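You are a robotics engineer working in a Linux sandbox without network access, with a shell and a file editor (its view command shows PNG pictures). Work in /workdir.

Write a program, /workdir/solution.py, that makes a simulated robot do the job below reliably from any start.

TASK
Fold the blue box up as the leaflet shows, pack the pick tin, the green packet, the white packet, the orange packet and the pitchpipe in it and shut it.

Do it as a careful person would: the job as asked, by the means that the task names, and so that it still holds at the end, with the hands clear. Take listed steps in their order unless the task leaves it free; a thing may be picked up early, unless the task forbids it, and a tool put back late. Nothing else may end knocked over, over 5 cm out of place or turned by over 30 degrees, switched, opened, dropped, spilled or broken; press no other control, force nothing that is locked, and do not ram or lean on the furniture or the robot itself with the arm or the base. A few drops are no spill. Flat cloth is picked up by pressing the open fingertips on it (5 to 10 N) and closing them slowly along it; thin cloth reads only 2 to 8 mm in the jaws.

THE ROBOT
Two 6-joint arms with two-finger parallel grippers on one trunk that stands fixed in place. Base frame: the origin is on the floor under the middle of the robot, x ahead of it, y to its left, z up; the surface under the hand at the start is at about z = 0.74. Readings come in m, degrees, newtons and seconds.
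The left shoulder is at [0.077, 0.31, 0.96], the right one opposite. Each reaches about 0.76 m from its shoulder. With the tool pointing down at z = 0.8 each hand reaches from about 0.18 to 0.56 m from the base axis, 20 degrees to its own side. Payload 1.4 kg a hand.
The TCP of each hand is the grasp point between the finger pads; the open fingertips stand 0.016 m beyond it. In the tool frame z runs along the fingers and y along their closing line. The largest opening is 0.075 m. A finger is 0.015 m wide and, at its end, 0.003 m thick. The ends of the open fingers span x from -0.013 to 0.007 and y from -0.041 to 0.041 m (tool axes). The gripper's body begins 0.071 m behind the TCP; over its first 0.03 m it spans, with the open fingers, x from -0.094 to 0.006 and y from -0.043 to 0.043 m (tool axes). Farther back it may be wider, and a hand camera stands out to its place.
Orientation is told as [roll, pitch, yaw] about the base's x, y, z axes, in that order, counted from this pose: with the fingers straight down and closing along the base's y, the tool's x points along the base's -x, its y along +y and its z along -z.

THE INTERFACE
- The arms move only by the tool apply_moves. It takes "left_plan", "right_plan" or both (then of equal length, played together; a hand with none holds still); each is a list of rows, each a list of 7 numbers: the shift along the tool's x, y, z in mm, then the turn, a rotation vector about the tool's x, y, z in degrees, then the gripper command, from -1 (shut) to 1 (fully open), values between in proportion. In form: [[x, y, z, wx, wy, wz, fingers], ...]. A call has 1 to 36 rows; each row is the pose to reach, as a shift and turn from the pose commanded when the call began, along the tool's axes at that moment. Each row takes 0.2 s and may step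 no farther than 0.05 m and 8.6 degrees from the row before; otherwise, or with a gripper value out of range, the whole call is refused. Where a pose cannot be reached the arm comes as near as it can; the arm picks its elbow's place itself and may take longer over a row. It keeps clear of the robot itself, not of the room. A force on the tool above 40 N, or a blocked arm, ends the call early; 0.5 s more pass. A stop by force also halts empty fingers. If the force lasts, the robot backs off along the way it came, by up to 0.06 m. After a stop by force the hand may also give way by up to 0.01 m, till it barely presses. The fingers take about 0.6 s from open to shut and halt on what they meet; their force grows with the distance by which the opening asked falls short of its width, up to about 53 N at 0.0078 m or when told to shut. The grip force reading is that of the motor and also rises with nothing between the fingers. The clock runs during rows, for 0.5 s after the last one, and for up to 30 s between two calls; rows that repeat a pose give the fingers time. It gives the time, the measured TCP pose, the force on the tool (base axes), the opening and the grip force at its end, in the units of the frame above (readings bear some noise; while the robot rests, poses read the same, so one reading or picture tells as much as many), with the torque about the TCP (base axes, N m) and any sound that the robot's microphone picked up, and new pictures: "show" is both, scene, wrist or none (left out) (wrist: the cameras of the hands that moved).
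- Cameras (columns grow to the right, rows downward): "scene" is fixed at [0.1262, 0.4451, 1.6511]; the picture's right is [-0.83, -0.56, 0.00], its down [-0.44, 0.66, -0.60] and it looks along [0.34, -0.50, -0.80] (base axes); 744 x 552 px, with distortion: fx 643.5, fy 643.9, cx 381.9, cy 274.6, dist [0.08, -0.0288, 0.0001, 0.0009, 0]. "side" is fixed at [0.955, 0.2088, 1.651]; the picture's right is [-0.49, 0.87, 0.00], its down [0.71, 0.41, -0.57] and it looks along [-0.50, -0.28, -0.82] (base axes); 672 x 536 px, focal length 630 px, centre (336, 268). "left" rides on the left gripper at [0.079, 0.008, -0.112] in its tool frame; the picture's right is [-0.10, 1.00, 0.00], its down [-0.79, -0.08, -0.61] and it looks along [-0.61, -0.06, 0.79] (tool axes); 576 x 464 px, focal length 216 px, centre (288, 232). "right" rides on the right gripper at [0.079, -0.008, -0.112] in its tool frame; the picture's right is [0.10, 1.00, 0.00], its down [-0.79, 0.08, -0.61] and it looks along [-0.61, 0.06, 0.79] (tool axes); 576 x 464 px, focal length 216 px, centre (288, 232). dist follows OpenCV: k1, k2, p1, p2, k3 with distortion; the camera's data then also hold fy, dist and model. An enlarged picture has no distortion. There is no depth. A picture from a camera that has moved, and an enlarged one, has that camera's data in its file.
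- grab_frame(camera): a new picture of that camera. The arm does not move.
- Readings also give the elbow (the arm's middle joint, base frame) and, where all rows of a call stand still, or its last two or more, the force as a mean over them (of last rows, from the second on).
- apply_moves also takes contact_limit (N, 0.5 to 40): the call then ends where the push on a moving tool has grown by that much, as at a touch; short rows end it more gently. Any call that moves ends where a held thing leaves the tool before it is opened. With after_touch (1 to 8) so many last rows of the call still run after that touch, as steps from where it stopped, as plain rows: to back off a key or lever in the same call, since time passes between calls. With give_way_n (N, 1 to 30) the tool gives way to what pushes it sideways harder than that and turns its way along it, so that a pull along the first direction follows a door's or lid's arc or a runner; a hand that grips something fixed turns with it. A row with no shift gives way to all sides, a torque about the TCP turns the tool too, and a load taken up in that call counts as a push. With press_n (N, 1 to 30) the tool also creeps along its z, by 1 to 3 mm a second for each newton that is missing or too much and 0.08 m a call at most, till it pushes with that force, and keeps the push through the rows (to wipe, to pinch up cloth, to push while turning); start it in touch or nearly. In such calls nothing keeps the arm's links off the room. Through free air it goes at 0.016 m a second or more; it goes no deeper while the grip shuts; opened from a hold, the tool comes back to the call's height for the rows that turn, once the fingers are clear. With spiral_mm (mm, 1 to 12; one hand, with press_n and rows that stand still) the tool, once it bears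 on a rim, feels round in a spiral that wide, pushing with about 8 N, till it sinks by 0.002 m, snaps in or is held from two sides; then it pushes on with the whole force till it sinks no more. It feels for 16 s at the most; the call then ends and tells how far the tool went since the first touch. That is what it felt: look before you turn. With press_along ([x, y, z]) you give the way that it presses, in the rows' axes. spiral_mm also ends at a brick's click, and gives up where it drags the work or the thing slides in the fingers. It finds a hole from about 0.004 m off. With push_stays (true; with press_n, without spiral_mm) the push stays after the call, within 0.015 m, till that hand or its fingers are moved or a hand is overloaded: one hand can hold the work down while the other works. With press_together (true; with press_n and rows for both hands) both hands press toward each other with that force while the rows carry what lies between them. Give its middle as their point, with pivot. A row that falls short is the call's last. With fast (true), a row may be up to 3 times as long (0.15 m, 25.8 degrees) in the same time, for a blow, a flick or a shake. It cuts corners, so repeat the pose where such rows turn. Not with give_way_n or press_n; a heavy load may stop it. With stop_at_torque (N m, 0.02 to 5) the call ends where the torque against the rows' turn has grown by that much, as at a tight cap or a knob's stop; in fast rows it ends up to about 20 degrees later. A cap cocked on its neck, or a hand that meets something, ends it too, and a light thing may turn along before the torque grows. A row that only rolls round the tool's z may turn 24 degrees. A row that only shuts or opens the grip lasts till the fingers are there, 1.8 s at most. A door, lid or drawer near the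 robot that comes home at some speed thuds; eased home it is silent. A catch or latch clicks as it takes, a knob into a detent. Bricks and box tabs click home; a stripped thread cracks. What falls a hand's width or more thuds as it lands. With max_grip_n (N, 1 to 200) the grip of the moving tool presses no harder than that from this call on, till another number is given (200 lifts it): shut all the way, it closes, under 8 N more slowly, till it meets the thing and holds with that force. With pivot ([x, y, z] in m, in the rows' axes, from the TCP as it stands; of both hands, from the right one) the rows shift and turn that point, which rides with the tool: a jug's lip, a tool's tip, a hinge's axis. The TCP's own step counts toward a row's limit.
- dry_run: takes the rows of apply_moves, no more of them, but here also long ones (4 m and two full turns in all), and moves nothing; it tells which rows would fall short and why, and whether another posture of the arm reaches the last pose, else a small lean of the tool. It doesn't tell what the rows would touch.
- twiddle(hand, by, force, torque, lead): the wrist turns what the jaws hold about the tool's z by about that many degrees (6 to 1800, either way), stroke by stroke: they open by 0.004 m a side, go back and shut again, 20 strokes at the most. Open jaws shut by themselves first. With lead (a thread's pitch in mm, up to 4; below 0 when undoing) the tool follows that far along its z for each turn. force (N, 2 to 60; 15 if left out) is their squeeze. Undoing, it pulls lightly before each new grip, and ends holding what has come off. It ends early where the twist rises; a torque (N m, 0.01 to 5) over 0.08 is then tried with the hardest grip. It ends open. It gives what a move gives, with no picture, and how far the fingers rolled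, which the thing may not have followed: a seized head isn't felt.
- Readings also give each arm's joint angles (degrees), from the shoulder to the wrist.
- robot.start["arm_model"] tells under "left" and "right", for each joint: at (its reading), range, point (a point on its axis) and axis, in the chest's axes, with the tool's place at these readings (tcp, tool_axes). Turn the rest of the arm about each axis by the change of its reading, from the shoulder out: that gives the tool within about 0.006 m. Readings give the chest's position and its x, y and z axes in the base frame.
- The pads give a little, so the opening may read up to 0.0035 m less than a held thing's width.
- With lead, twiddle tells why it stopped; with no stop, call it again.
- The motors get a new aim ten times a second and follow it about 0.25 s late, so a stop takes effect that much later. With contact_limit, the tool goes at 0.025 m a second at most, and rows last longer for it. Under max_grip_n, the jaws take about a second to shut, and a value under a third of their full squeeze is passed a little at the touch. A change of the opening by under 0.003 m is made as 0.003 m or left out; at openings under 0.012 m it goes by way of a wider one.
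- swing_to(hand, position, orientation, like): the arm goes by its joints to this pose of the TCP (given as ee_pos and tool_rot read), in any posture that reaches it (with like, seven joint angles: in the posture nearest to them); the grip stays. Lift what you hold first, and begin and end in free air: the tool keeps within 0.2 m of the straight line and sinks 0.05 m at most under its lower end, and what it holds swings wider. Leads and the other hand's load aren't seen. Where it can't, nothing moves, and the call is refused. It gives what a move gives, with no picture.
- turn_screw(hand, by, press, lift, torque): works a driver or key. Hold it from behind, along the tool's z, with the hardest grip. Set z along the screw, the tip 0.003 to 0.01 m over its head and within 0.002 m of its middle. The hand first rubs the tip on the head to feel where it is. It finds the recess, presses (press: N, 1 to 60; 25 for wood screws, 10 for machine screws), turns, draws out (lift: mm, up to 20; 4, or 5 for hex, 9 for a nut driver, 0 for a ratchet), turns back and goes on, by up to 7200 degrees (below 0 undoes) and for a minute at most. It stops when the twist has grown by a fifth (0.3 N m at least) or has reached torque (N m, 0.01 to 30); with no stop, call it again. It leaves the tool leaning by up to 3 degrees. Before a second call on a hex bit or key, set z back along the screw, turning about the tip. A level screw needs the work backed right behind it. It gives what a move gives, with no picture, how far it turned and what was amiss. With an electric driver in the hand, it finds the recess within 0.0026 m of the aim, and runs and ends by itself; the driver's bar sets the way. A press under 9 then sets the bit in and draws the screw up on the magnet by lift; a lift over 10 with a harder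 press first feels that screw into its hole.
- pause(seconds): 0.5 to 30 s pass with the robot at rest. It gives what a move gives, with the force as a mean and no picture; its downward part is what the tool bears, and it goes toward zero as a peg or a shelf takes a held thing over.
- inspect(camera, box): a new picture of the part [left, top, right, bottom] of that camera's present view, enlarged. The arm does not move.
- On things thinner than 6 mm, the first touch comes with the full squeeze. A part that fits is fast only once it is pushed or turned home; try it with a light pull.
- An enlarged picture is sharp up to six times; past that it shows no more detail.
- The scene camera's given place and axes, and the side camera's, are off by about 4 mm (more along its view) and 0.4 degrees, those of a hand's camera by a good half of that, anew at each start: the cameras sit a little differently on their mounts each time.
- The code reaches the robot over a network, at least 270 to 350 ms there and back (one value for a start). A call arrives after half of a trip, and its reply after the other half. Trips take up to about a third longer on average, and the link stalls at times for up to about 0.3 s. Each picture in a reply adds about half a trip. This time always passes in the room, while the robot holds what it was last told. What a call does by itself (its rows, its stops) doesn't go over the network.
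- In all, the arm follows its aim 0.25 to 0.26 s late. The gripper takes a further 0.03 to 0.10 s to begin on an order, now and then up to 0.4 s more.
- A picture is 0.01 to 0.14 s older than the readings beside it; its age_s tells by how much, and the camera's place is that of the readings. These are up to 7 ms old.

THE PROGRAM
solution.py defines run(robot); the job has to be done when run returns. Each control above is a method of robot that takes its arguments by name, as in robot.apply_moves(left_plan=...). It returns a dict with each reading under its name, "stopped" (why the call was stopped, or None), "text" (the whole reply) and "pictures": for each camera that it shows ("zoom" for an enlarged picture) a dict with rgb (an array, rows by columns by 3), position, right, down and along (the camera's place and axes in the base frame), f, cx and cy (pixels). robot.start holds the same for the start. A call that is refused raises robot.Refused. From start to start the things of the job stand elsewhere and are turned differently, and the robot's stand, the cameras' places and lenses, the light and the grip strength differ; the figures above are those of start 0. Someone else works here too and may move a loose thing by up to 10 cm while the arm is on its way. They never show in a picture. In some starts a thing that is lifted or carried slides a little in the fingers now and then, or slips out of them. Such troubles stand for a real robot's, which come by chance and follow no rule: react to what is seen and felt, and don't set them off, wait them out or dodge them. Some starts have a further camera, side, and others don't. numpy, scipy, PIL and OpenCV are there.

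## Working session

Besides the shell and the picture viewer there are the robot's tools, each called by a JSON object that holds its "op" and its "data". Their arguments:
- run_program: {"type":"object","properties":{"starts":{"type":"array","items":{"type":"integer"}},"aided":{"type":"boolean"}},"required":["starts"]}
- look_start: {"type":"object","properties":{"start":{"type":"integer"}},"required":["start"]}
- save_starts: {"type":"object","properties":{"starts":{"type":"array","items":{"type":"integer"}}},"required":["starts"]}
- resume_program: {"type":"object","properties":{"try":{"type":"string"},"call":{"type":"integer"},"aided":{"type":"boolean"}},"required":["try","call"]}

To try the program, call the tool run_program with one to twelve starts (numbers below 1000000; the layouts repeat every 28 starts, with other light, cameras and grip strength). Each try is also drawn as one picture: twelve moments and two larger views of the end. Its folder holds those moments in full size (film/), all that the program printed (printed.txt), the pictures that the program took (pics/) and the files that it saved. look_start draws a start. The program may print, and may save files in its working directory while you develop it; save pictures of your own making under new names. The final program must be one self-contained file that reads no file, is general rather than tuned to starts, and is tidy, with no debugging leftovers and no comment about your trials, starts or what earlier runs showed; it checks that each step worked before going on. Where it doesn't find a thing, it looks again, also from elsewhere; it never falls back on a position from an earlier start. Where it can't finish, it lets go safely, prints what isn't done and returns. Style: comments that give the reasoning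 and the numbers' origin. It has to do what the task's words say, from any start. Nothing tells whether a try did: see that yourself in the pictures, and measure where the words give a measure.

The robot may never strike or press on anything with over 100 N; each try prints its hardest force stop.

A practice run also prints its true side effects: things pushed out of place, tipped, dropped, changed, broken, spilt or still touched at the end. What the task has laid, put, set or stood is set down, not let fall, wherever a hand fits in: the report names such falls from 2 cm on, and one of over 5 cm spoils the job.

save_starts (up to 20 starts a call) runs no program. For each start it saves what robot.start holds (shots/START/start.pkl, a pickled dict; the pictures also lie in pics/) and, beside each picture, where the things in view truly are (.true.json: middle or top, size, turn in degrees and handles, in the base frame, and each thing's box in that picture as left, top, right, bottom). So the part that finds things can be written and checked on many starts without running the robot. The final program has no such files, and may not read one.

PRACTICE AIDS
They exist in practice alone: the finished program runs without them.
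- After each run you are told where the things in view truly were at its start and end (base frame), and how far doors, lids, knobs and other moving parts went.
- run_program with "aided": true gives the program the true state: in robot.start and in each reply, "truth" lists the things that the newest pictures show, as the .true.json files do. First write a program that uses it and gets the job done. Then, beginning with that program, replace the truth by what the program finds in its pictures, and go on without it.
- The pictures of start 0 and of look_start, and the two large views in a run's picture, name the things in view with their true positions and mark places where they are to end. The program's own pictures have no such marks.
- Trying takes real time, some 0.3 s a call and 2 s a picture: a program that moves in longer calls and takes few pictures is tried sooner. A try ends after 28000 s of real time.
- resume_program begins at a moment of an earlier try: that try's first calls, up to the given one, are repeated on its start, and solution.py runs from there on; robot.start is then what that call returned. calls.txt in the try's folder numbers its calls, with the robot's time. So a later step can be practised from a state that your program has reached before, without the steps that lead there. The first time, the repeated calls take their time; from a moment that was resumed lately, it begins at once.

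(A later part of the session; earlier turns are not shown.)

```bash
cd /workdir; cat src/10_geom.py src/20_box.py src/40_hands.py
```

```text
import collections
import dataclasses
import functools
import itertools
import math

import cv2
import numpy as np
from scipy.linalg import block_diag
from scipy.spatial.distance import cdist
from scipy.spatial.transform import Rotation

MM = 1e-3
TABLE = 0.74  # the height of the table's top
HANDS = ('left', 'right')
SIGN = {'left': 1, 'right': -1}
OTHER = {'left': 'right', 'right': 'left'}
TOOL_DOWN = np.diag([-1.0, 1.0, -1.0])  # the tool's axes at roll = pitch = yaw = 0


class Trouble(Exception):
    """A step did not work."""


class Slipped(Trouble):
    """What a hand held has left it."""


# --------------------------------------------------------------------------- geometry

def rot_vec(degrees):
    return cv2.Rodrigues(np.radians(np.asarray(degrees, float)))[0]


def rot_z(degrees):
    return rot_vec((0, 0, degrees))


def vec_rot(matrix):
    """The rotation vector of a matrix, in degrees."""
    spin = np.array([matrix[2, 1] - matrix[1, 2], matrix[0, 2] - matrix[2, 0], matrix[1, 0] - matrix[0, 1]])
    sine = math.sqrt(spin @ spin) + 1e-12
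    return spin / sine * math.degrees(math.atan2(sine, matrix.trace() - 1))


def pose(position=(0, 0, 0), axes=np.eye(3)):
    t = np.eye(4)
    t[:3, :3], t[:3, 3] = axes, position
    return t


def on_table(x, y, yaw=0.0):
    """A frame that lies on the table's top."""
    return pose((x, y, TABLE), rot_z(yaw))


def heading(t):
    return math.degrees(math.atan2(t[1, 0], t[0, 0]))


def inverse(t):
    return pose(-t[:3, :3].T @ t[:3, 3], t[:3, :3].T)


def apply(t, points):
    return np.asarray(points, float) @ t[:3, :3].T + t[:3, 3]


def turn_about(point, axis, degrees):
    r = rot_vec(np.multiply(axis, degrees))
    return pose(point - r @ point, r)


def unit(v):
    v = np.asarray(v, float)
    return v / np.linalg.norm(v, axis=-1, keepdims=True)


def wrap(degrees, period=360):
    return (degrees + period / 2) % period - period / 2


def blend(a, b, s):
    """The pose a share s of the way from a to b."""
    turn = vec_rot(a[:3, :3].T @ b[:3, :3])
    return pose(a[:3, 3] + s * (b[:3, 3] - a[:3, 3]), a[:3, :3] @ rot_vec(s * turn))


def gap(a, b):
    """Distance (m) and turn (degrees) between two poses."""
    return np.linalg.norm(a[:3, 3] - b[:3, 3]), np.linalg.norm(vec_rot(a[:3, :3].T @ b[:3, :3]))


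def rectangle(x0, x1, y0, y1):
    return np.array([(x0, y0, 0), (x1, y0, 0), (x1, y1, 0), (x0, y1, 0)], float)


def distances(blocks, spheres):
    """How far each sphere (x, y, z, radius) is from the nearest block (frame, low, high)."""
    frames, low, high = map(np.array, zip(*blocks))
    local = (spheres[:, :3] - frames[:, None, :3, 3]) @ frames[:, :3, :3]
    beyond = np.maximum(low[:, None] - local, local - high[:, None])
    signed = np.linalg.norm(np.maximum(beyond, 0), axis=2) + np.minimum(beyond.max(2), 0)
    return signed.min(0) - spheres[:, 3]


def read_pose(reply, hand):
    axes = Rotation.from_euler('xyz', reply[hand + '_tool_rot'], degrees=True).as_matrix()
    return pose(reply[hand + '_ee_pos'], axes @ TOOL_DOWN)


class Chain:
    """One arm's kinematics, from robot.start['arm_model'] (its third joint is a dummy)."""
    USED = [0, 1, 3, 4, 5, 6]

    def __init__(self, start, hand):
        model = start['arm_model'][hand]
        chest = pose(start['chest position'], np.array(start['chest axes']).T)
        self.at = np.array(model['at'])[self.USED]
        self.low, self.high = np.array(model['range'])[self.USED].T
        self.low[2] = 12  # with its elbow straighter than this, an arm no longer gives way to a touch
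        self.points = apply(chest, np.array(model['point'])[self.USED])
        self.axes = unit(np.array(model['axis'])[self.USED] @ chest[:3, :3].T)
        axes = Rotation.from_matrix(np.array(model['tool_axes']).T).as_matrix()
        self.tool = chest @ pose(model['tcp'], axes)
        # A joint's motion is the exponential of its twist, which Rodrigues' formula gives.
        self.twists = np.zeros((6, 4, 4))
        self.twists[:, :3, :3] = np.cross(np.eye(3), self.axes[:, None])
        self.twists[:, :3, 3] = np.cross(self.points, self.axes)

    def forward(self, q):
        """The tool's pose, and a point and the direction of each joint's axis."""
        angles = np.radians(q - self.at)[:, None, None]
        turns = np.eye(4) + np.sin(angles) * self.twists + (1 - np.cos(angles)) * (self.twists @ self.twists)
        links = np.array(list(itertools.accumulate(turns, np.matmul)))
        points = (links[:, :3, :3] @ self.points[..., None])[..., 0] + links[:, :3, 3]
        return links[-1] @ self.tool, points, (links[:, :3, :3] @ self.axes[..., None])[..., 0]

    def guess(self, goal):
        """A posture near the one for this pose: the arm turned toward it, the wrist rolled."""
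        toward = goal[:3, 3] - 0.2 * goal[:3, 2] - self.points[0]
        swing = math.degrees(math.atan2(toward[1], toward[0]))
        yaw = math.degrees(math.atan2(-goal[0, 1], goal[1, 1]))
        return np.array([swing, 35, 110, 25, 90, np.clip(wrap(swing - yaw), -110, 110)])

    def solve(self, goal, q, margin=2.0):
        """Joint angles for a pose by damped least squares, and whether they reach it."""
        q = np.array(q, float)
        for _ in range(20):
            t, points, axes = self.forward(q)
            turn = np.radians(vec_rot(goal[:3, :3] @ t[:3, :3].T))
            error = np.r_[goal[:3, 3] - t[:3, 3], 0.2 * turn]
            if np.linalg.norm(error) < 1e-4:
                return q, True
            jac = np.vstack([np.cross(axes, t[:3, 3] - points).T, 0.2 * axes.T])
            step = np.degrees(np.linalg.solve(jac.T @ jac + 1e-5 * np.eye(6), jac.T @ error))
            step *= min(1.0, 25 / np.abs(step).max())
            q = np.clip(q + step, self.low + margin, self.high - margin)
        return q, False


# --------------------------------------------------------------------------- the box

# The blank in its own frame, in mm, measured in rectified close-ups: the origin is on the table
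# under the floor's middle, x points to the lid, y to the left. The creases lie in the middle of
# the card's thickness. A panel is (parent, point on its crease, the crease's direction, outline);
# a positive angle lifts it off the table. The floor's own angle is its tilt about the back crease.
CARD = 3.0
Panel = collections.namedtuple('Panel', 'parent point axis outline')


def make_panels():
    def both_halves(half):
        return half + [(x, -y) for x, y in reversed(half)]

    panels = {
        'floor': (None, (71.5, 0), (0, 1), both_halves([(-71.5, 86.5), (71.5, 86.5)])),
        'front': ('floor', (-71.5, 0), (0, 1), both_halves([(-118.6, 87.5), (-71.5, 87.5)])),
        'top': ('front', (-118.6, 0), (0, 1), both_halves([(-125.3, 83.4), (-118.6, 83.4)])),
        'inner': ('top', (-125.3, 0), (0, 1), both_halves(
            [(-170.7, 29), (-173.7, 31), (-173.7, 63), (-170.7, 65), (-170.7, 80.4), (-125.3, 83.2)])),
        'back': ('floor', (71.5, 0), (0, -1), both_halves([(71.5, 86.5), (119, 86.5)])),
        'lid': ('back', (119, 0), (0, -1), both_halves([(119, 81.8), (251.5, 81.8)])),
        'flap': ('lid', (251.5, 0), (0, -1), both_halves([(251.5, 76.5), (289.9, 65)])),
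    }
    for side, s in (('left', 1), ('right', -1)):
        def mirrored(points):
            return [(x, s * y) for x, y in points][::s]

        panels[side + ' side'] = ('floor', (0, s * 86.5), (s, 0), mirrored(
            [(-69, 86.5), (-69, 133.2), (69, 133.2), (69, 86.5)]))
        panels[side + ' front ear'] = (side + ' side', (-68, 0), (0, 1), mirrored(
            [(-128.4, 89.4), (-128.4, 121), (-108.3, 131.4), (-68, 131.4), (-68, 89.4)]))
        panels[side + ' back ear'] = (side + ' side', (68, 0), (0, -1), mirrored(
            [(68, 89.4), (68, 131.4), (103, 131.4), (122.4, 121), (122.4, 89.4)]))
        panels[side + ' wing'] = ('lid', (0, s * 81.8), (s, 0), mirrored(
            [(125, 81.8), (126.8, 90.3), (131.6, 97.4), (140.2, 104.8), (151.6, 112.4),
             (167.5, 120.3), (229.4, 120.3), (244.3, 81.8)]))
    return {name: Panel(parent, np.array([*point, CARD / 2]) * MM, np.array([*axis, 0.0]),
                        np.array(outline, float) * MM)
            for name, (parent, point, axis, outline) in panels.items()}


PANELS = make_panels()
SLOTS = [np.array([(-67, s * 29), (-62.8, s * 29), (-62.8, s * 66), (-67, s * 66)])[::s] * MM
         for s in (1, -1)]


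def panel_poses(angles):
    """For each panel, the motion from its place in the flat blank to its folded place."""
    poses = {}
    for name, (parent, point, axis, _) in PANELS.items():
        poses[name] = poses.get(parent, np.eye(4)) @ turn_about(point, axis, angles.get(name, 0.0))
    return poses


def carried_by(name):
    """A panel and all those that hang on it."""
    return [name] + [n for child, panel in PANELS.items() if panel.parent == name
                     for n in carried_by(child)]


def on_panel(name, angles, x, y, off):
    """Where the blank's point (x, y) goes, taken `off` out from the panel's outer face (mm)."""
    return apply(panel_poses(angles)[name], np.array([x, y, -off]) * MM) / MM


def inside(outline, xy):
    """Which points lie within an outline (crossing count)."""
    a, b = outline, np.roll(outline, -1, 0)
    x, y = xy[..., 0, None], xy[..., 1, None]
    crossing = a[:, 0] + (y - a[:, 1]) * (b[:, 0] - a[:, 0]) / (b[:, 1] - a[:, 1] + 1e-12)
    return (((a[:, 1] > y) != (b[:, 1] > y)) & (x < crossing)).sum(-1) % 2 == 1


def rim_samples(spacing=0.004):
    """Points along each panel's rim: (points, outward directions, is it a cut and not a crease)."""
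    rims = {}
    for name, (*_, outline) in PANELS.items():
        points, outward = [], []
        for loop in [outline] + (SLOTS if name == 'floor' else []):
            for a, b in zip(loop, np.roll(loop, -1, 0)):
                n = int(np.linalg.norm(b - a) / spacing)
                points += [a + (b - a) * (i + 0.5) / n for i in range(n)]
                outward += [unit([a[1] - b[1], b[0] - a[0]])] * n
        points, outward = np.array(points), np.array(outward)
        beyond = points + 0.0012 * outward
        crease = np.any([inside(other.outline, beyond) for key, other in PANELS.items()
                         if key != name and key != 'floor'], 0)
        if name != 'floor':
            crease |= inside(PANELS['floor'].outline, beyond)
        zeros = np.zeros((len(points), 1))
        rims[name] = np.hstack([points, zeros + CARD / 2 * MM]), np.hstack([outward, zeros]), ~crease
    return rims


RIMS = rim_samples()


@dataclasses.dataclass(frozen=True)
class Box:
    """Where the box lies and how far each crease is folded."""
    frame: np.ndarray
    angles: dict

    def folded(self, angles):
        return Box(self.frame, {**self.angles, **angles})

    def poses(self):
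        return {name: self.frame @ t for name, t in panel_poses(self.angles).items()}

    def outlines(self):
        return [apply(t, np.insert(PANELS[name].outline, 2, CARD / 2 * MM, axis=1))
                for name, t in self.poses().items()]

    def blocks(self):
        return [(t, [*PANELS[name].outline.min(0), 0], [*PANELS[name].outline.max(0), CARD * MM])
                for name, t in self.poses().items()]


# --------------------------------------------------------------------------- the things to pack

@dataclasses.dataclass(frozen=True)
class Thing:
    """Sizes in mm. Its frame lies under its middle, with x along its longer side."""
    name: str
    colour: str
    size: tuple
    slot: tuple  # its place on the box's floor: x, y and turn
    round: bool = False

    def footprint(self, margin=0.0):
        x, y = self.size[0] / 2 + margin, self.size[1] / 2 + margin
        if self.round:
            return np.array([rot_z(a) @ [x, 0, 0] for a in range(0, 360, 15)]) * MM
        return rectangle(-x, x, -y, y) * MM

    def block(self, frame):
        x, y, z = np.array(self.size) * MM
        return frame, [-x / 2, -y / 2, 0], [x / 2, y / 2, z]


# The slots make two rows. They leave 7 mm or more between the things and to where the flap, the
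# wings and the ears come to stand, and 17 mm for the fingers.
THINGS = [
    Thing('pick tin', 'red', (58, 42, 17), (38, 37, 90)),
    Thing('green packet', 'green', (56, 36, 18), (-22, 49, 0)),
    Thing('white packet', 'white', (62, 26, 17), (-21, 1, 0)),
    Thing('orange packet', 'orange', (48, 38, 20), (-26, -48, 0)),
    Thing('pitchpipe', 'black', (52, 52, 17), (33, -40, 0), round=True),
]


# --------------------------------------------------------------------------- the hands

TIP = pose([0, 0, 14.5 * MM])  # the fingers' ends, seen from the TCP
OPEN = 75.0
# N m per radian, from how far each joint gives way while a hand presses on the table.
STIFFNESS = np.array([260, 350, 200, 48, 15, 11.0])
# The hand's shape in mm from the fingers' ends, measured in close-ups. A finger thickens toward
# its root, and its edge on the tool's -x side slants at 43 degrees.
FINGER = np.array([(0, 2.5), (22, 6), (30, 7), (40, 11), (60, 20), (72, 24)])
PALM = np.array([(x, y, -100, 18) for x in (-77, -45, -12) for y in (-27, 0, 27)]
                + [(-44, 0, -135, 32), (-44, 0, -170, 32)]  # the neck
                + [(x, 0, -145, 12) for x in (0, 20, 40, 60)] + [(82, 0, -135, 22)])  # the camera
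BEAM = (np.eye(4), (-0.2, -0.5, 0), (0.165, 0.5, 0.857))  # the part of the robot that it keeps off


def finger_face(spacing):
    """Points over a finger's outer face: (x, thickness, z)."""
    return np.array([(x, np.interp(depth, *FINGER.T), -depth) for depth in np.arange(0, 73, spacing)
                     for x in np.linspace(-6 - 0.93 * depth, 6, 2 + int(depth / (spacing + 4)))])


FINE_FACE, COARSE_FACE = finger_face(2), finger_face(12)


def first_free(ways):
    """The first of some (lack of room, ...) that lacks next to none, or else the least bad one."""
    tried = []
    for way in ways:
        if way[0] < 0.003:
            return way
        tried.append(way)
    return min(tried, key=lambda way: way[0])


@dataclasses.dataclass(frozen=True)
class Tip:
    """Where the fingers' ends are to be, in a frame that lies on the table (mm, degrees, N)."""
    place: tuple
    lean: tuple = (0, 0)  # how far the wrist leans toward the frame's x and y
    yaw: float = 0.0  # at 0 the fingers close along y, and the camera stands out toward -x
    width: float = 0.0
    finger: int = 0  # place is that of the pad on the tool's +y or -y side; 0: midway between them
    push: tuple = (0, 0, 0)  # on the work
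    squeeze: bool = False  # the jaws are told to shut, and `width` is that of what they hold
    carry: np.ndarray = dataclasses.field(default_factory=pose)  # moves the frame, hand and all

    def but(self, **changes):
        return dataclasses.replace(self, **changes)

    def shifted(self, *by):
        return self.but(place=np.add(self.place, by), push=(0, 0, 0))

    def pressing(self, force, sideways=(0, 0)):
        return self.but(push=(*sideways, -force))

    def opening(self):
        return 0.0 if self.squeeze else self.width

    def pose(self, frame):
        nod, tilt, _ = rot_z(-self.yaw) @ [*self.lean, 0]
        axes = rot_z(self.yaw) @ rot_vec((-tilt, 0, 0)) @ rot_vec((0, nod, 0)) @ TOOL_DOWN
        middle = self.place - axes[:, 1] * self.finger * self.width / 2
        return frame @ self.carry @ pose(middle * MM, axes)


class Hands:
    """Moves the hands to true poses: it allows for the joints' offsets and for their softness."""

    def __init__(self, robot):
        self.robot, self.reply = robot, robot.start
        self.chain = {h: Chain(robot.start, h) for h in HANDS}
        self.offset = {h: np.zeros(6) for h in HANDS}
        self.aim = {h: read_pose(robot.start, h) for h in HANDS}
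        self.opening = {h: self.width(h) for h in HANDS}
        self.clicks = 0

    def width(self, hand):
        return self.reply[hand + '_grip_width'] / MM

    def joints(self, hand):
        """The joint angles as read, made exact from the finer reading of the pose."""
        coarse = np.array(self.reply[hand + '_joint angles'])[Chain.USED]
        return self.chain[hand].solve(read_pose(self.reply, hand), coarse, margin=-20)[0]

    def links(self, hand):
        return self.chain[hand].forward(self.joints(hand) + self.offset[hand])

    def tip(self, hand):
        return self.links(hand)[0] @ TIP

    def posture(self, hand, tip, frame, ease=0):
        """The joint readings that give this tip, or None where the arm doesn't reach it.

        To get there the wrist may lean toward the shoulder by up to `ease` degrees more."""
        chain = self.chain[hand]
        toward = unit((apply(inverse(frame @ tip.carry), chain.points[0]) / MM - tip.place)[:2])
        for more in range(0, ease + 1, 3):
            goal = tip.but(lean=tip.lean + more * toward).pose(frame)
            q, reached = chain.solve(goal @ inverse(TIP), chain.guess(goal), margin=-3)
            _, points, axes = chain.forward(q)
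            levers = np.cross(axes, apply(goal, [0, tip.finger * tip.width / 2 * MM, 0]) - points)
            q += np.degrees(levers @ (frame[:3, :3] @ tip.push) / STIFFNESS) - self.offset[hand]
            if reached and np.all((q > chain.low + 2.5) & (q < chain.high - 2.5)):
                return q
        return None

    def needed_posture(self, hand, tip, frame, ease):
        q = self.posture(hand, tip, frame, ease)
        if q is None:
            raise Trouble(f'the {hand} hand does not reach {np.round(tip.pose(frame)[:3, 3], 3)}')
        return q

    def body(self, hand, q, width):
        """Spheres (x, y, z, radius) that fill a hand, its wrist's motors and its forearm."""
        tool, points, axes = self.chain[hand].forward(q + self.offset[hand])
        x, thick, z = COARSE_FACE.T
        local = np.vstack([np.c_[x, s * (width + thick) / 2, z, thick / 2] for s in (1, -1)] + [PALM])
        arm = [(*(points[4] - 0.02 * axes[4]), 0.042), (*points[3], 0.046)]
        arm += [(*(points[3] + k / 4 * (points[2] - points[3])), 0.036) for k in (1, 2, 3, 4)]
        return np.vstack([np.c_[apply(tool @ TIP, local[:, :3] * MM), local[:, 3] * MM], arm])

    def clearance(self, state, blocks):
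        """For each sphere of both arms, the way to the nearest block or to the other arm."""
        left, right = (self.body(h, state[h][:6], state[h][6]) for h in HANDS)
        # The robot itself wants its arms 15 mm farther apart than they need be.
        apart = cdist(left[:, :3], right[:, :3]) - left[:, 3:] - right[:, 3] - 0.015
        return np.minimum(distances(blocks, np.vstack([left, right])), np.r_[apart.min(1), apart.min(0)])

    def raised(self, hand, state, height):
        """A hand's joints and opening with its tool lifted to a height, or as near as it goes."""
        tool = self.chain[hand].forward(state[:6])[0]
        if tool[2, 3] >= height:
            return state
        tool[2, 3] = height
        return np.r_[self.chain[hand].solve(tool, state[:6], margin=4)[0], state[6]]

    def states_between(self, start, end):
        """States from one to another, in steps that are short enough for a row."""
        count = 1
        for h in HANDS:
            tools = [self.chain[h].forward(q)[0] for q in np.linspace(start[h][:6], end[h][:6], 4)]
            shift, turn = np.max([gap(a, b) for a, b in zip(tools, tools[1:])], 0)
            count = max(count, math.ceil(3 * shift / 0.035), math.ceil(3 * turn / 7.5))
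        return [{h: start[h] + (end[h] - start[h]) * (k + 1) / count for h in HANDS}
                for k in range(count)]

    def travel(self, frame, goals, blocks):
        """Bring hands to their tips through free air: by the lowest way that stays 20 mm off
        everything (or as far off as its ends are), together or one after the other."""
        start = {h: np.r_[self.joints(h), self.width(h)] for h in HANDS}
        end = {**start, **{h: np.r_[self.needed_posture(h, tip, frame, 45), tip.width]
                           for h, tip in goals.items()}}
        need = np.minimum(self.clearance(start, blocks), self.clearance(end, blocks)).clip(None, 0.02)

        def leg(group, state):
            """Ways for some hands at rising heights, each with the room that it lacks."""
            for height in (0, 0.87, 0.93, 1.02):
                states = [state]
                for ends, level in ((start, height), (end, height), (end, 0)):
                    via = {**state, **{h: self.raised(h, ends[h], level) for h in group}}
                    states += self.states_between(states[-1], via)
                yield max((need - self.clearance(s, blocks)).max() for s in states), group, states[1:]

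        def route(order):
            legs = []
            for group in order:
                legs.append(first_free(leg(group, legs[-1][2][-1] if legs else start)))
            return max(lack for lack, _, _ in legs), legs

        orders = [[tuple(goals)]] + ([[(h,), (OTHER[h],)] for h in HANDS] if len(goals) > 1 else [])
        lack, legs = first_free(map(route, orders))
        if lack > 0.018:
            raise Trouble('there is no free way for the hands')
        for _, group, states in legs:
            self.play({h: [(self.chain[h].forward(s[h][:6])[0], s[h][6]) for s in states]
                       for h in group})

    def go(self, frame, ways, step=30.0, turn=8.0, dwell=0.0, **options):
        """Lead the hands in step through their lists of tips, by at most `step` mm a row."""
        rows = {h: [] for h in ways}
        last = {h: (self.aim[h], self.opening[h]) for h in ways}
        for k in range(max(map(len, ways.values()))):
            tips = {h: way[min(k, len(way) - 1)] for h, way in ways.items()}
            goal = {h: (self.chain[h].forward(self.needed_posture(h, tip, frame, 12))[0], tip.opening())
                    for h, tip in tips.items()}
            count = 1
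            for h in ways:
                shift, angle = gap(last[h][0] @ TIP, goal[h][0] @ TIP)
                # The jaws close by some 25 mm in a row's time; 15 leaves them a reserve.
                count = max(count, shift / MM / step, angle / turn,
                            abs(goal[h][1] - last[h][1]) / min(step, 15))
            for share in np.arange(1, math.ceil(count) + 1) / math.ceil(count):
                for h in ways:
                    (a, wide_a), (b, wide_b) = last[h], goal[h]
                    rows[h].append((blend(a, b, share), wide_a + share * (wide_b - wide_a)))
            last = goal
        self.play({h: r + [r[-1]] * round(dwell / 0.2) for h, r in rows.items()}, **options)

    def grip(self, hand, width, force=200):
        self.play({hand: [(self.aim[hand], width)] * 3}, max_grip_n=force)

    def rise(self, height):
        """Lift both hands straight up, where they are below this height."""
        rows = {}
        for h in HANDS:
            state = self.raised(h, np.r_[self.joints(h), self.opening[h]], height)
            goal = self.chain[h].forward(state[:6])[0]
            rows[h] = [(blend(self.aim[h], goal, k / 10), self.opening[h]) for k in range(1, 11)]
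        self.play(rows)

    def play(self, rows, **options):
        """Send rows of (pose, opening), 36 a call."""
        for first in range(0, len(next(iter(rows.values()))), 36):
            plans = {}
            for h in rows:
                steps = [(inverse(self.aim[h]) @ t, w) for t, w in rows[h][first:first + 36]]
                plans[h + '_plan'] = [[*(t[:3, 3] / MM).tolist(), *vec_rot(t[:3, :3]).tolist(),
                                       float(np.clip(2 * w / OPEN - 1, -1, 1))] for t, w in steps]
            try:
                self.reply = self.robot.apply_moves(**plans, **options)
            except self.robot.Refused as refusal:
                raise Trouble(f'a move was refused: {refusal}') from None
            for h in rows:
                self.aim[h], self.opening[h] = rows[h][first:first + 36][-1]
            self.clicks += self.reply['text'].count('click')
            stop = self.reply['stopped'] or ('out of reach' in self.reply['text'] and 'out of reach')
            if stop:
                self.aim = {h: read_pose(self.reply, h) for h in HANDS}
                raise Slipped(stop) if 'left the tool' in stop else Trouble(stop)
```

```bash
cd /workdir; cat src/50_place.py
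```

```text
# --------------------------------------------------------------------------- the workplace

# What stands around the table, as blocks in the frame at its front right corner (m), measured in
# views from above and made 8 mm larger for the error of that frame.
ROOM = [((0, 0, -0.05), (0.8, 0.7, -0.005)),  # the table itself, which the tips may come close to
        ((-0.1, -0.2, -0.7), (1, 0, 1)),  # the wall
        ((0.03, 0.715, -0.7), (1, 1.5, 0.115)),  # the bench
        ((0.137, 0.67, 0.105), (0.193, 0.97, 0.195)),  # the brush that overhangs the bench
        ((0.53, 0.1, 0), (0.8, 0.65, 0.3))]  # the leaflet
PARKED = {'left': Tip((270, 420, 1020), yaw=-35), 'right': Tip((260, -270, 1000), yaw=25)}
# Where the fingers come down beside the flat blank, for its sides and for the lid's wings.
LANES = {'side': rectangle(-20, 45, -165, 165) * MM, 'wing': rectangle(95, 155, -165, 165) * MM}
# Pairs of points on the flat blank, far enough apart for two fingers to turn it against friction.
PRESS_POINTS = [((0, 112, CARD), (0, -112, CARD)), ((-95, 0, CARD), (150, 0, CARD)),
                ((-90, 108, CARD), (90, -108, CARD)), ((90, 108, CARD), (-90, -108, CARD))]
# How a thing is taken: the tip stands in `frame`, which lies under the thing's middle, and `rim`
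# holds points around the thing's underside in that frame.
Grip = collections.namedtuple('Grip', 'hand tip frame rim')


def distance_map(plan, outlines):
    """For each cell of a plan, how far it is from the nearest outline (m)."""
    return cv2.distanceTransform(np.uint8(plan.draw(outlines) < 0.3), cv2.DIST_L2, 5) * plan.cell


class Workplace:
    """What is known of the table, the box and the things, and the moves that all steps share."""

    def __init__(self, robot):
        self.hands = Hands(robot)
        self.eyes = Eyes(robot, self.hands)
        self.table = self.box = None
        self.station = None  # the frame at which the box is to lie for the present step
        self.doubts = {}  # for each crease that has been worked since the last look: its range
        self.places = {}  # the frames of the things
        self.packed = set()  # and which of them lie in the box as they should

    # ---- moving

    def blocks(self, without=None):
        return ([BEAM] + [(self.table, *block) for block in ROOM] + self.box.blocks()
                + [thing.block(frame) for thing, frame in self.places.items() if thing != without])

    def go(self, step=30, turn=8, dwell=0.0, frame=None, **ways):
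        self.hands.go(self.box.frame if frame is None else frame, ways, step, turn, dwell)

    def travel(self, frame=None, **goals):
        self.hands.travel(self.box.frame if frame is None else frame, goals, self.blocks())

    def travel_alone(self, frame=None, **goals):
        """Travel, and park a hand that has no goal where it is out of the way and of the picture."""
        frame = self.box.frame if frame is None else frame
        self.travel(frame, **{h: goals.get(h) or PARKED[h].but(carry=inverse(frame)) for h in HANDS})

    def approach(self, **goals):
        """Bring the hands over their work, and see that nothing has been moved meanwhile."""
        before = self.box.frame
        self.travel_alone(**goals)
        if self.look() or self.misplaced():
            raise Trouble('something has been moved')
        if gap(before, self.box.frame)[0] > 0.008:
            self.travel(**goals)

    def bear(self, frame, tips, force):
        """Press shut fingers on the flat card, and learn from it how high they truly are."""
        self.go(frame=frame, step=10, **{h: [tip.shifted(0, 0, 14), tip, tip.pressing(force)]
                                         for h, tip in tips.items()})
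        for hand in tips:
            self.eyes.feel(hand, TABLE + CARD * MM)

    def let_go(self):
        """Open the jaws a little where they are, and take the hands up."""
        for hand in HANDS:
            self.hands.aim[hand] = read_pose(self.hands.reply, hand)
            self.hands.grip(hand, min(OPEN, self.hands.width(hand) + 16))
        self.hands.rise(TABLE + 0.13)

    def until(self, what, done, attempt, tries=5):
        """Repeat an attempt until the pictures show that it has worked."""
        for _ in range(tries):
            if done():
                return
            try:
                self.settle()
                attempt()
            except Trouble as trouble:
                print(f'Could not {what} ({trouble}); looking again.')
                self.let_go()
            self.look(step_back=True)
        if not done():
            raise Trouble(f'could not {what}')

    # ---- looking

    def angle(self, crease):
        return self.box.angles.get(crease, 0.0)

    def expect(self, creases):
        """Note what a move should do to some creases: (likely, least, most) for each."""
        self.box = self.box.folded({name: likely for name, (likely, _, _) in creases.items()})
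        self.doubts.update({name: span for name, (_, *span) in creases.items()})

    def over_blank(self):
        """A frame at the flat blank's middle, or as near to it as the hands reach."""
        middle = apply(self.box.frame, [0.058, 0, 0])
        return on_table(min(middle[0], 0.5), middle[1], heading(self.table))

    def tour(self):
        """Views of the blank from postures like those of the work, spread over each joint's range."""
        views, frame = self.eyes.views(()), self.over_blank()
        for (x, y, z), (nod, tilt), yaw, aside in (((-140, 150, 170), (12, 0), -25, 0),
                                                   ((-190, 112, 75), (-3, 8), -80, 0),
                                                   ((-70, 110, 75), (-12, 25), -35, -60),
                                                   ((40, 130, 90), (-28, 15), 0, 0),
                                                   ((-110, 140, 100), (0, 10), 15, -50),
                                                   ((-50, 70, 80), (-15, 20), -10, 90)):
            tips = {h: Tip((x, s * y + aside, z), (nod, s * tilt), s * yaw) for h, s in SIGN.items()}
            if not all(self.has_room(h, [(tip, frame)], 0.015, ease=45) for h, tip in tips.items()):
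                continue
            try:
                self.travel(frame, **tips)
            except Trouble:
                continue  # the other views are enough
            views += [self.eyes.view(hand) for hand in HANDS]
        return views + self.eyes.views(())

    def survey(self):
        """Find the table, the blank and the things, and learn the errors of cameras and joints."""
        self.hands.rise(1.04)
        self.hands.travel(np.eye(4), {'left': PARKED['left']}, [BEAM])
        for _ in range(3):
            views = self.eyes.views(())
            self.table = find_table(views)
            self.box = find_box(views, Box(on_table(0.45, 0), {}), 0.35, 180)
            views = self.tour()
            self.eyes.forget()
            self.box = self.eyes.fit(views, self.box, {}, (25, 18, 12, 8, 5, 3, 2), learn=True)
            # Had the blank been moved meanwhile, the views before and after would not both agree.
            if all(met > 0.7 * n - 20 for n, met in (agreement([v], self.box) for v in views)):
                break
        else:
            raise Trouble('could not find the flat blue box')
        self.table = find_table(views)
        for thing in THINGS:
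            self.find(thing, views)
        tips = {h: Tip((-25, s * 62, CARD + 2), (-18, s * 16)) for h, s in SIGN.items()}
        frame = self.over_blank()
        if self.reach_for_box(tips, frame):
            self.bear(frame, tips, 14)
            self.bear(frame, tips, 6)
            self.go(frame=frame, **{h: [tip.shifted(0, 0, 60)] for h, tip in tips.items()})

    def look(self, step_back=False):
        """Bring the box's place and creases up to date, if need be also from other places. Tells
        whether one of the things has been moved."""
        def fits(box, share):
            in_view, met = agreement(views, box)
            return met > max(60, share * in_view)

        for x, y, z in ((0, 0, 0), (-60, 170, 170), (-110, 120, 220)):
            if z and step_back:
                self.travel(**{h: Tip((x, s * y, z), yaw=-s * 35) for h, s in SIGN.items()})
            views = self.eyes.views([h for h in HANDS if z or self.hands.tip(h)[2, 3] < 0.98])
            box = self.eyes.track(views, self.box, self.doubts)
            if not fits(box, 0.65):
                box = self.eyes.track(views, find_box(views, self.box, 0.15, 45), self.doubts)
            if fits(box, 0.65):
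                break
        else:
            raise Trouble('the box is not to be seen as it should be')
        if fits(box, 0.8):
            box = self.eyes.fit(views, box, {n: 3 for n, a in box.angles.items() if a > 3}, (4, 2), learn=True)
        self.box, self.doubts = box, {}
        return any([self.has_moved(thing, views) for thing in list(self.places) if thing not in self.packed])

    def ground(self, points):
        """The height at which something would lie at these points; nan beside the table's top."""
        height = np.where(self.on_top(points), TABLE, np.nan)
        for name, t in self.box.poses().items():
            if t[2, 2] > 0.9:
                local = apply(inverse(t), points)
                rise = (CARD * MM - local[..., 2]) / t[2, 2]
                over = inside(PANELS[name].outline, local[..., :2] + rise[..., None] * t[2, :2])
                height = np.where(over, points[..., 2] + rise, height)
        return height

    def on_top(self, points, margin=0.0):
        """Which points lie on the table, this far within its edges and short of the leaflet."""
        x, y = np.moveaxis(apply(inverse(self.table), points)[..., :2], -1, 0)
        return (x > margin) & (x < 0.56 - margin) & (y > margin) & (y < 0.71 - margin)

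    def find(self, thing, views, span=None, close=False):
        """Seek a thing within `span` of where it was, or else all over the table."""
        middle = self.places[thing][:3, 3] if span else apply(self.table, [0.26, 0.35, 0])
        frame = find_thing(views, thing, middle, span or 0.45, self.ground, close)
        if frame is None:
            return False
        # Its two ends look alike, so it is taken to have turned the shorter way.
        before = heading(self.places.get(thing, frame))
        turn = 0 if thing.round else wrap(heading(frame) - before, 180)
        self.places[thing] = pose(frame[:3, 3], rot_z(before + turn))
        return True

    def has_moved(self, thing, views):
        """Whether a thing is not seen in its place, but clearly in another one."""
        before = self.places[thing]
        if fit_thing(views, thing, before[:3, 3], 0.008, [heading(before)])[1].max() > 0.45:
            return False
        return self.find(thing, views, 0.13) and gap(before, self.places[thing])[0] > 0.015

    def locate(self, thing, hand):
        """Look at a thing from where the hand is; if it is not there, look all over the table."""
        if thing in self.places:
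            views = self.eyes.views([hand])
            if any(self.find(thing, views, span, close=True) for span in (0.01, 0.15)):
                return
        views = self.look_in(hand)
        for x, y, yaw in ((0.1, 0.16, -20), (0.08, 0.2, 15), (0.22, 0.17, 0)):
            self.travel(self.table, **{h: Tip((x / MM, (0.35 + s * y) / MM, 190), (5, 0), s * yaw)
                                       for h, s in SIGN.items()})
            views += self.eyes.views(HANDS)
            if self.find(thing, views, close=True):
                return
        raise Trouble(f'the {thing.name} is not to be seen')

    def look_in(self, hand):
        """Views with a hand's camera right above the box's floor, where no wall hides anything."""
        self.travel_alone(**{hand: Tip((28, SIGN[hand] * 8, 88), (5, SIGN[hand] * 5), width=OPEN)})
        return self.eyes.views([hand])

    # ---- moving the things

    def has_room(self, hand, tips, margin, without=None, ease=0):
        """Whether a hand reaches all these (tip, frame), with this much room around it."""
        blocks = self.blocks(without)
        for tip, frame in tips:
            q = self.hands.posture(hand, tip, frame, ease)
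            if q is None or distances(blocks, self.hands.body(hand, q, tip.width)).min() < margin:
                return False
        return True

    def grips(self, thing, frame, turns, leans):
        """The ways to take a thing that lies at this frame, with the hand turned and leaning so."""
        hands = sorted(HANDS, key=lambda h: np.linalg.norm(self.hands.chain[h].points[0] - frame[:3, 3]))
        for turn, hand, lean in itertools.product(turns, hands, leans):
            across, start = thing.size[abs(wrap(turn, 180)) < 45], frame @ pose(axes=rot_z(turn))
            width = min(across + 18 + abs(wrap(turn, 90)), OPEN)
            # The lowest corner of the fingers stays 4 mm off the table.
            tip = Tip((0, 0, 4 + np.abs(np.sin(np.radians(lean))) @ (6, width / 2)), lean, 0, width)
            if self.has_room(hand, [(tip, start), (tip.shifted(0, 0, 50), start)], 0.004, thing):
                yield Grip(hand, tip, start, thing.footprint() @ rot_z(turn))

    def lift_for(self, thing, grip, end):
        """How high a thing has to be lifted (mm) to take the grip's frame to `end`: a little, or
        over the box's walls. None if the hand can't do it."""
        hand, tip, start, rim = grip
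        down = tip.but(width=tip.width - 10).shifted(0, 0, 2)
        if gap(start, end)[1] > 120 or not self.has_room(hand, [(down, end)], -0.001, thing):
            return None
        frames = [blend(end, start, k / 12) for k in range(13)]
        for lift in (15, 26, 57):
            underside = np.vstack([apply(frame, rim + [0, 0, (lift + 4) * MM]) for frame in frames])
            way = [(down.shifted(0, 0, max(50, lift + 15)), end)]
            way += [(down.shifted(0, 0, lift), frame) for frame in frames]
            if (distances(self.blocks(thing), np.insert(underside, 3, 0, axis=1)).min() > 0.009
                    and self.has_room(hand, way, 0.005, thing)):
                return lift
        return None

    def carry(self, thing, grip, end, lift):
        """Take a thing and set it down with the grip's frame at `end`. Nothing is taken where a
        closer look shows it elsewhere."""
        hand, tip, start, _ = grip
        before = self.places[thing]
        self.travel_alone(start, **{hand: tip.shifted(0, 0, 50)})
        self.locate(thing, hand)
        shift, turn = gap(before, self.places[thing])
        if shift > 0.012 or turn > 15:
            return
        start = self.places[thing] @ inverse(before) @ start
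        self.travel(start, **{hand: tip.shifted(0, 0, 40)})
        self.go(frame=start, step=15, dwell=0.2, **{hand: [tip]})
        self.hands.grip(hand, 0, 25)
        across = self.hands.width(hand)
        if not 10 < across < tip.width - 5:
            raise Trouble(f'the jaws did not close on the {thing.name}')
        held = tip.but(width=across, squeeze=True)
        self.go(frame=start, step=20, **{hand: [held.shifted(0, 0, lift)]})
        self.go(frame=end, step=25, **{hand: [held.shifted(0, 0, lift)]})
        self.places[thing] = end @ inverse(start) @ self.places[thing]
        self.go(frame=end, step=12, dwell=0.2, **{hand: [held.shifted(0, 0, 8), held.pressing(2)]})
        self.hands.opening[hand] = across + 8
        free = tip.but(width=across + 8)
        self.hands.go(end, {hand: [free]}, dwell=0.4, max_grip_n=200)
        self.go(frame=end, step=15, **{hand: [free.shifted(0, 0, 20), free.shifted(0, 0, max(50, lift + 15))]})
        if self.in_box(thing):
            self.look_in(hand)
        self.locate(thing, hand)

    def in_box(self, thing, margin=0.0):
        """Whether a thing lies this far (mm) within the box's walls."""
        x, y, _ = apply(inverse(self.box.frame) @ self.places[thing], thing.footprint(margin)).T / MM
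        return -62 < x.min() and x.max() < 72 and np.abs(y).max() < 85

    def free_spots(self, thing, keep_out, near):
        """The 25 points next to `near` that leave a thing 20 mm clear of `keep_out` and the others."""
        plan = Plan(self.places[thing][:3, 3], 0.3, 0.005)
        radius = np.linalg.norm(thing.footprint(), axis=1).max()
        others = [apply(frame, t.footprint()) for t, frame in self.places.items() if t != thing]
        good = self.on_top(plan.points, 0.065) & (distance_map(plan, others + keep_out) > radius + 0.02)
        spots = plan.points[::4, ::4][good[::4, ::4]]
        return spots[np.argsort(np.linalg.norm(spots - near, axis=1))[:25]]

    def shift_thing(self, thing, goals):
        """Move a thing to the first of these frames that a hand can take it to. The pads also hold
        it when they meet its faces 30 degrees askew, which helps in tight places."""
        here, goals = self.places[thing], list(itertools.islice(goals, 16))
        turns = [0, 180, 90, 270] + [k + skew for skew in (15, -15, 30, -30) for k in (0, 180)]
        for tilt in (0, -9, 9):
            leans = [(nod, tilt) for nod in (-18, -8, -28, -38, -48, 5, 18)]
            for grip, goal in ((grip, goal) for grip in self.grips(thing, here, turns, leans) for goal in goals):
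                end = goal @ inverse(here) @ grip.frame
                if lift := self.lift_for(thing, grip, end):
                    self.carry(thing, grip, end, lift)
                    return True
        return False

    def make_room(self, keep_out):
        """Put aside the things that lie within 8 mm of these outlines."""
        def in_the_way(thing):
            plan = Plan(self.places[thing][:3, 3], 0.06, 0.002)
            foot = plan.draw([apply(self.places[thing], thing.footprint(8))])
            return (foot * plan.draw(keep_out)).max() > 0.5

        for _, thing in itertools.product(range(3), list(self.places)):
            if not self.in_box(thing, -5) and in_the_way(thing):
                here = self.places[thing]
                spots = self.free_spots(thing, keep_out, here[:3, 3])
                self.shift_thing(thing, (pose(spot, here[:3, :3]) for spot in spots))

    # ---- moving the box

    def nodded(self, hand, tip, end):
        """The tip, nodded just enough for the hand to follow the box to this frame, or None."""
        frames = [blend(self.box.frame, end, share) for share in (0, 1, 0.5)]
        for nod in (*range(-10, -52, -8), 4):
            tip = tip.but(lean=(rot_z(tip.yaw) @ [nod, 0, 0])[:2])
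            if (all(self.hands.posture(hand, tip, frame) is not None for frame in frames)
                    and self.has_room(hand, [(tip.shifted(0, 0, 40), frame) for frame in frames], 0.005)):
                return tip
        return None

    def reach_for_box(self, tips, frame=None):
        """Bring hands over the box. Tells whether all is still where it was."""
        before = self.box.frame
        self.travel_alone(frame, **{h: tip.shifted(0, 0, 55) for h, tip in tips.items()})
        return not self.look() and gap(before, self.box.frame)[0] < 0.012

    def drag(self, end):
        """Press on the flat blank with both hands and take it along: the fingers grip card better
        than the table does. Its friction holds the soft arms back, so each pulls by as much as
        the friction should be, and by more where it still lags. Before the fingers lift, their
        aims are brought back to where they are."""
        def lag(hand):
            return (tips[hand].place - apply(inverse(end), self.hands.tip(hand)[:3, 3]) / MM)[:2]

        def at_most(pull, limit):
            return pull * limit / max(limit, np.linalg.norm(pull))

        def presser(hand, point):
            x, y, _ = point - apply(inverse(halfway), self.hands.chain[hand].points[0]) / MM
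            return self.nodded(hand, Tip(point + (0, 0, 2), yaw=math.degrees(math.atan2(y, x))), end)

        halfway = blend(self.box.frame, end, 0.5)
        pairs = [np.array(pair)[::order] for pair in PRESS_POINTS for order in (1, -1)]
        for pair in sorted(pairs, key=lambda pair: unit(pair[1] - pair[0]) @ halfway[1, :3])[:3]:
            tips = {hand: presser(hand, point) for hand, point in zip(HANDS, pair)}
            if all(tips.values()):
                break
        else:
            raise Trouble('the hands do not reach the blank')
        if not self.reach_for_box(tips):
            return
        self.bear(self.box.frame, tips, 12)
        back, self.box = inverse(end) @ self.box.frame, Box(end, self.box.angles)
        pull = {h: at_most(lag(h), 5) for h in HANDS}
        self.go(**{h: [tip.but(carry=back).pressing(12, pull[h])] for h, tip in tips.items()})
        for _ in range(4):
            self.go(step=15, turn=5, **{h: [tip.pressing(12, pull[h])] for h, tip in tips.items()})
            if all(np.linalg.norm(lag(h)) < 4 for h in HANDS):
                break
            pull = {h: at_most(pull[h] + 0.5 * lag(h), 12) for h in HANDS}
        tips = {h: tip.shifted(*-lag(h), 0) for h, tip in tips.items()}
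        self.go(**{h: [tip.pressing(12), tip, tip.shifted(0, 0, 8), tip.shifted(0, 0, 70)]
                   for h, tip in tips.items()})

    def tow(self, end):
        """Pinch a standing side and lead the box over the table by it."""
        for hand in HANDS[::-1]:
            pinch = self.nodded(hand, Tip((0, SIGN[hand] * 90, 18), width=44), end)
            if pinch and self.angle(hand + ' side') > 55:
                break
        else:
            raise Trouble('no hand reaches a side of the box')
        if not self.reach_for_box({hand: pinch}):
            return
        shut = pinch.but(width=0).shifted(0, -SIGN[hand] * 3.5, 0)
        self.go(step=15, dwell=0.4, **{hand: [pinch, shut]})
        self.box = Box(end, self.box.angles)
        self.go(step=15, turn=5, dwell=0.4, **{hand: [shut.shifted(0, 0, 1)]})
        self.go(**{hand: [pinch, pinch.shifted(0, 0, 55)]})

    def misplaced(self, strictness=1.0):
        shift, turn = gap(self.box.frame, self.station)
        return max(shift / 0.022, turn / 8) * strictness > 1

    def settle(self, strictness=1.0):
        """Bring the box to its station, and the things out of its way."""
        for _ in range(8):
            if not self.misplaced(strictness):
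                self.make_room(self.work_area())
                return
            strictness = 2.0
            # It is turned about a point near the blank's middle, where it sweeps least table.
            pivot = pose((0.05, 0, 0))
            start, goal = self.box.frame @ pivot, self.station @ pivot
            strokes = math.ceil(gap(start, goal)[1] / 50 + 0.01)
            way = [blend(start, goal, k / (10 * strokes)) @ inverse(pivot) for k in range(10 * strokes + 1)]
            self.make_room([o for frame in way for o in Box(frame, self.box.angles).outlines()]
                           + self.work_area())
            standing = max(self.angle(h + ' side') for h in HANDS) > 55
            (self.tow if standing else self.drag)(way[10])
            self.look(step_back=True)
        raise Trouble('the box does not come to its place')

    def work_area(self):
        """The part of the table that the box and the fingers need at the station."""
        outlines = Box(self.station, self.box.angles).outlines()
        return outlines + [apply(self.station, lane) for panel, lane in LANES.items()
                           if min(self.angle(f'{h} {panel}') for h in HANDS) < 60]
```

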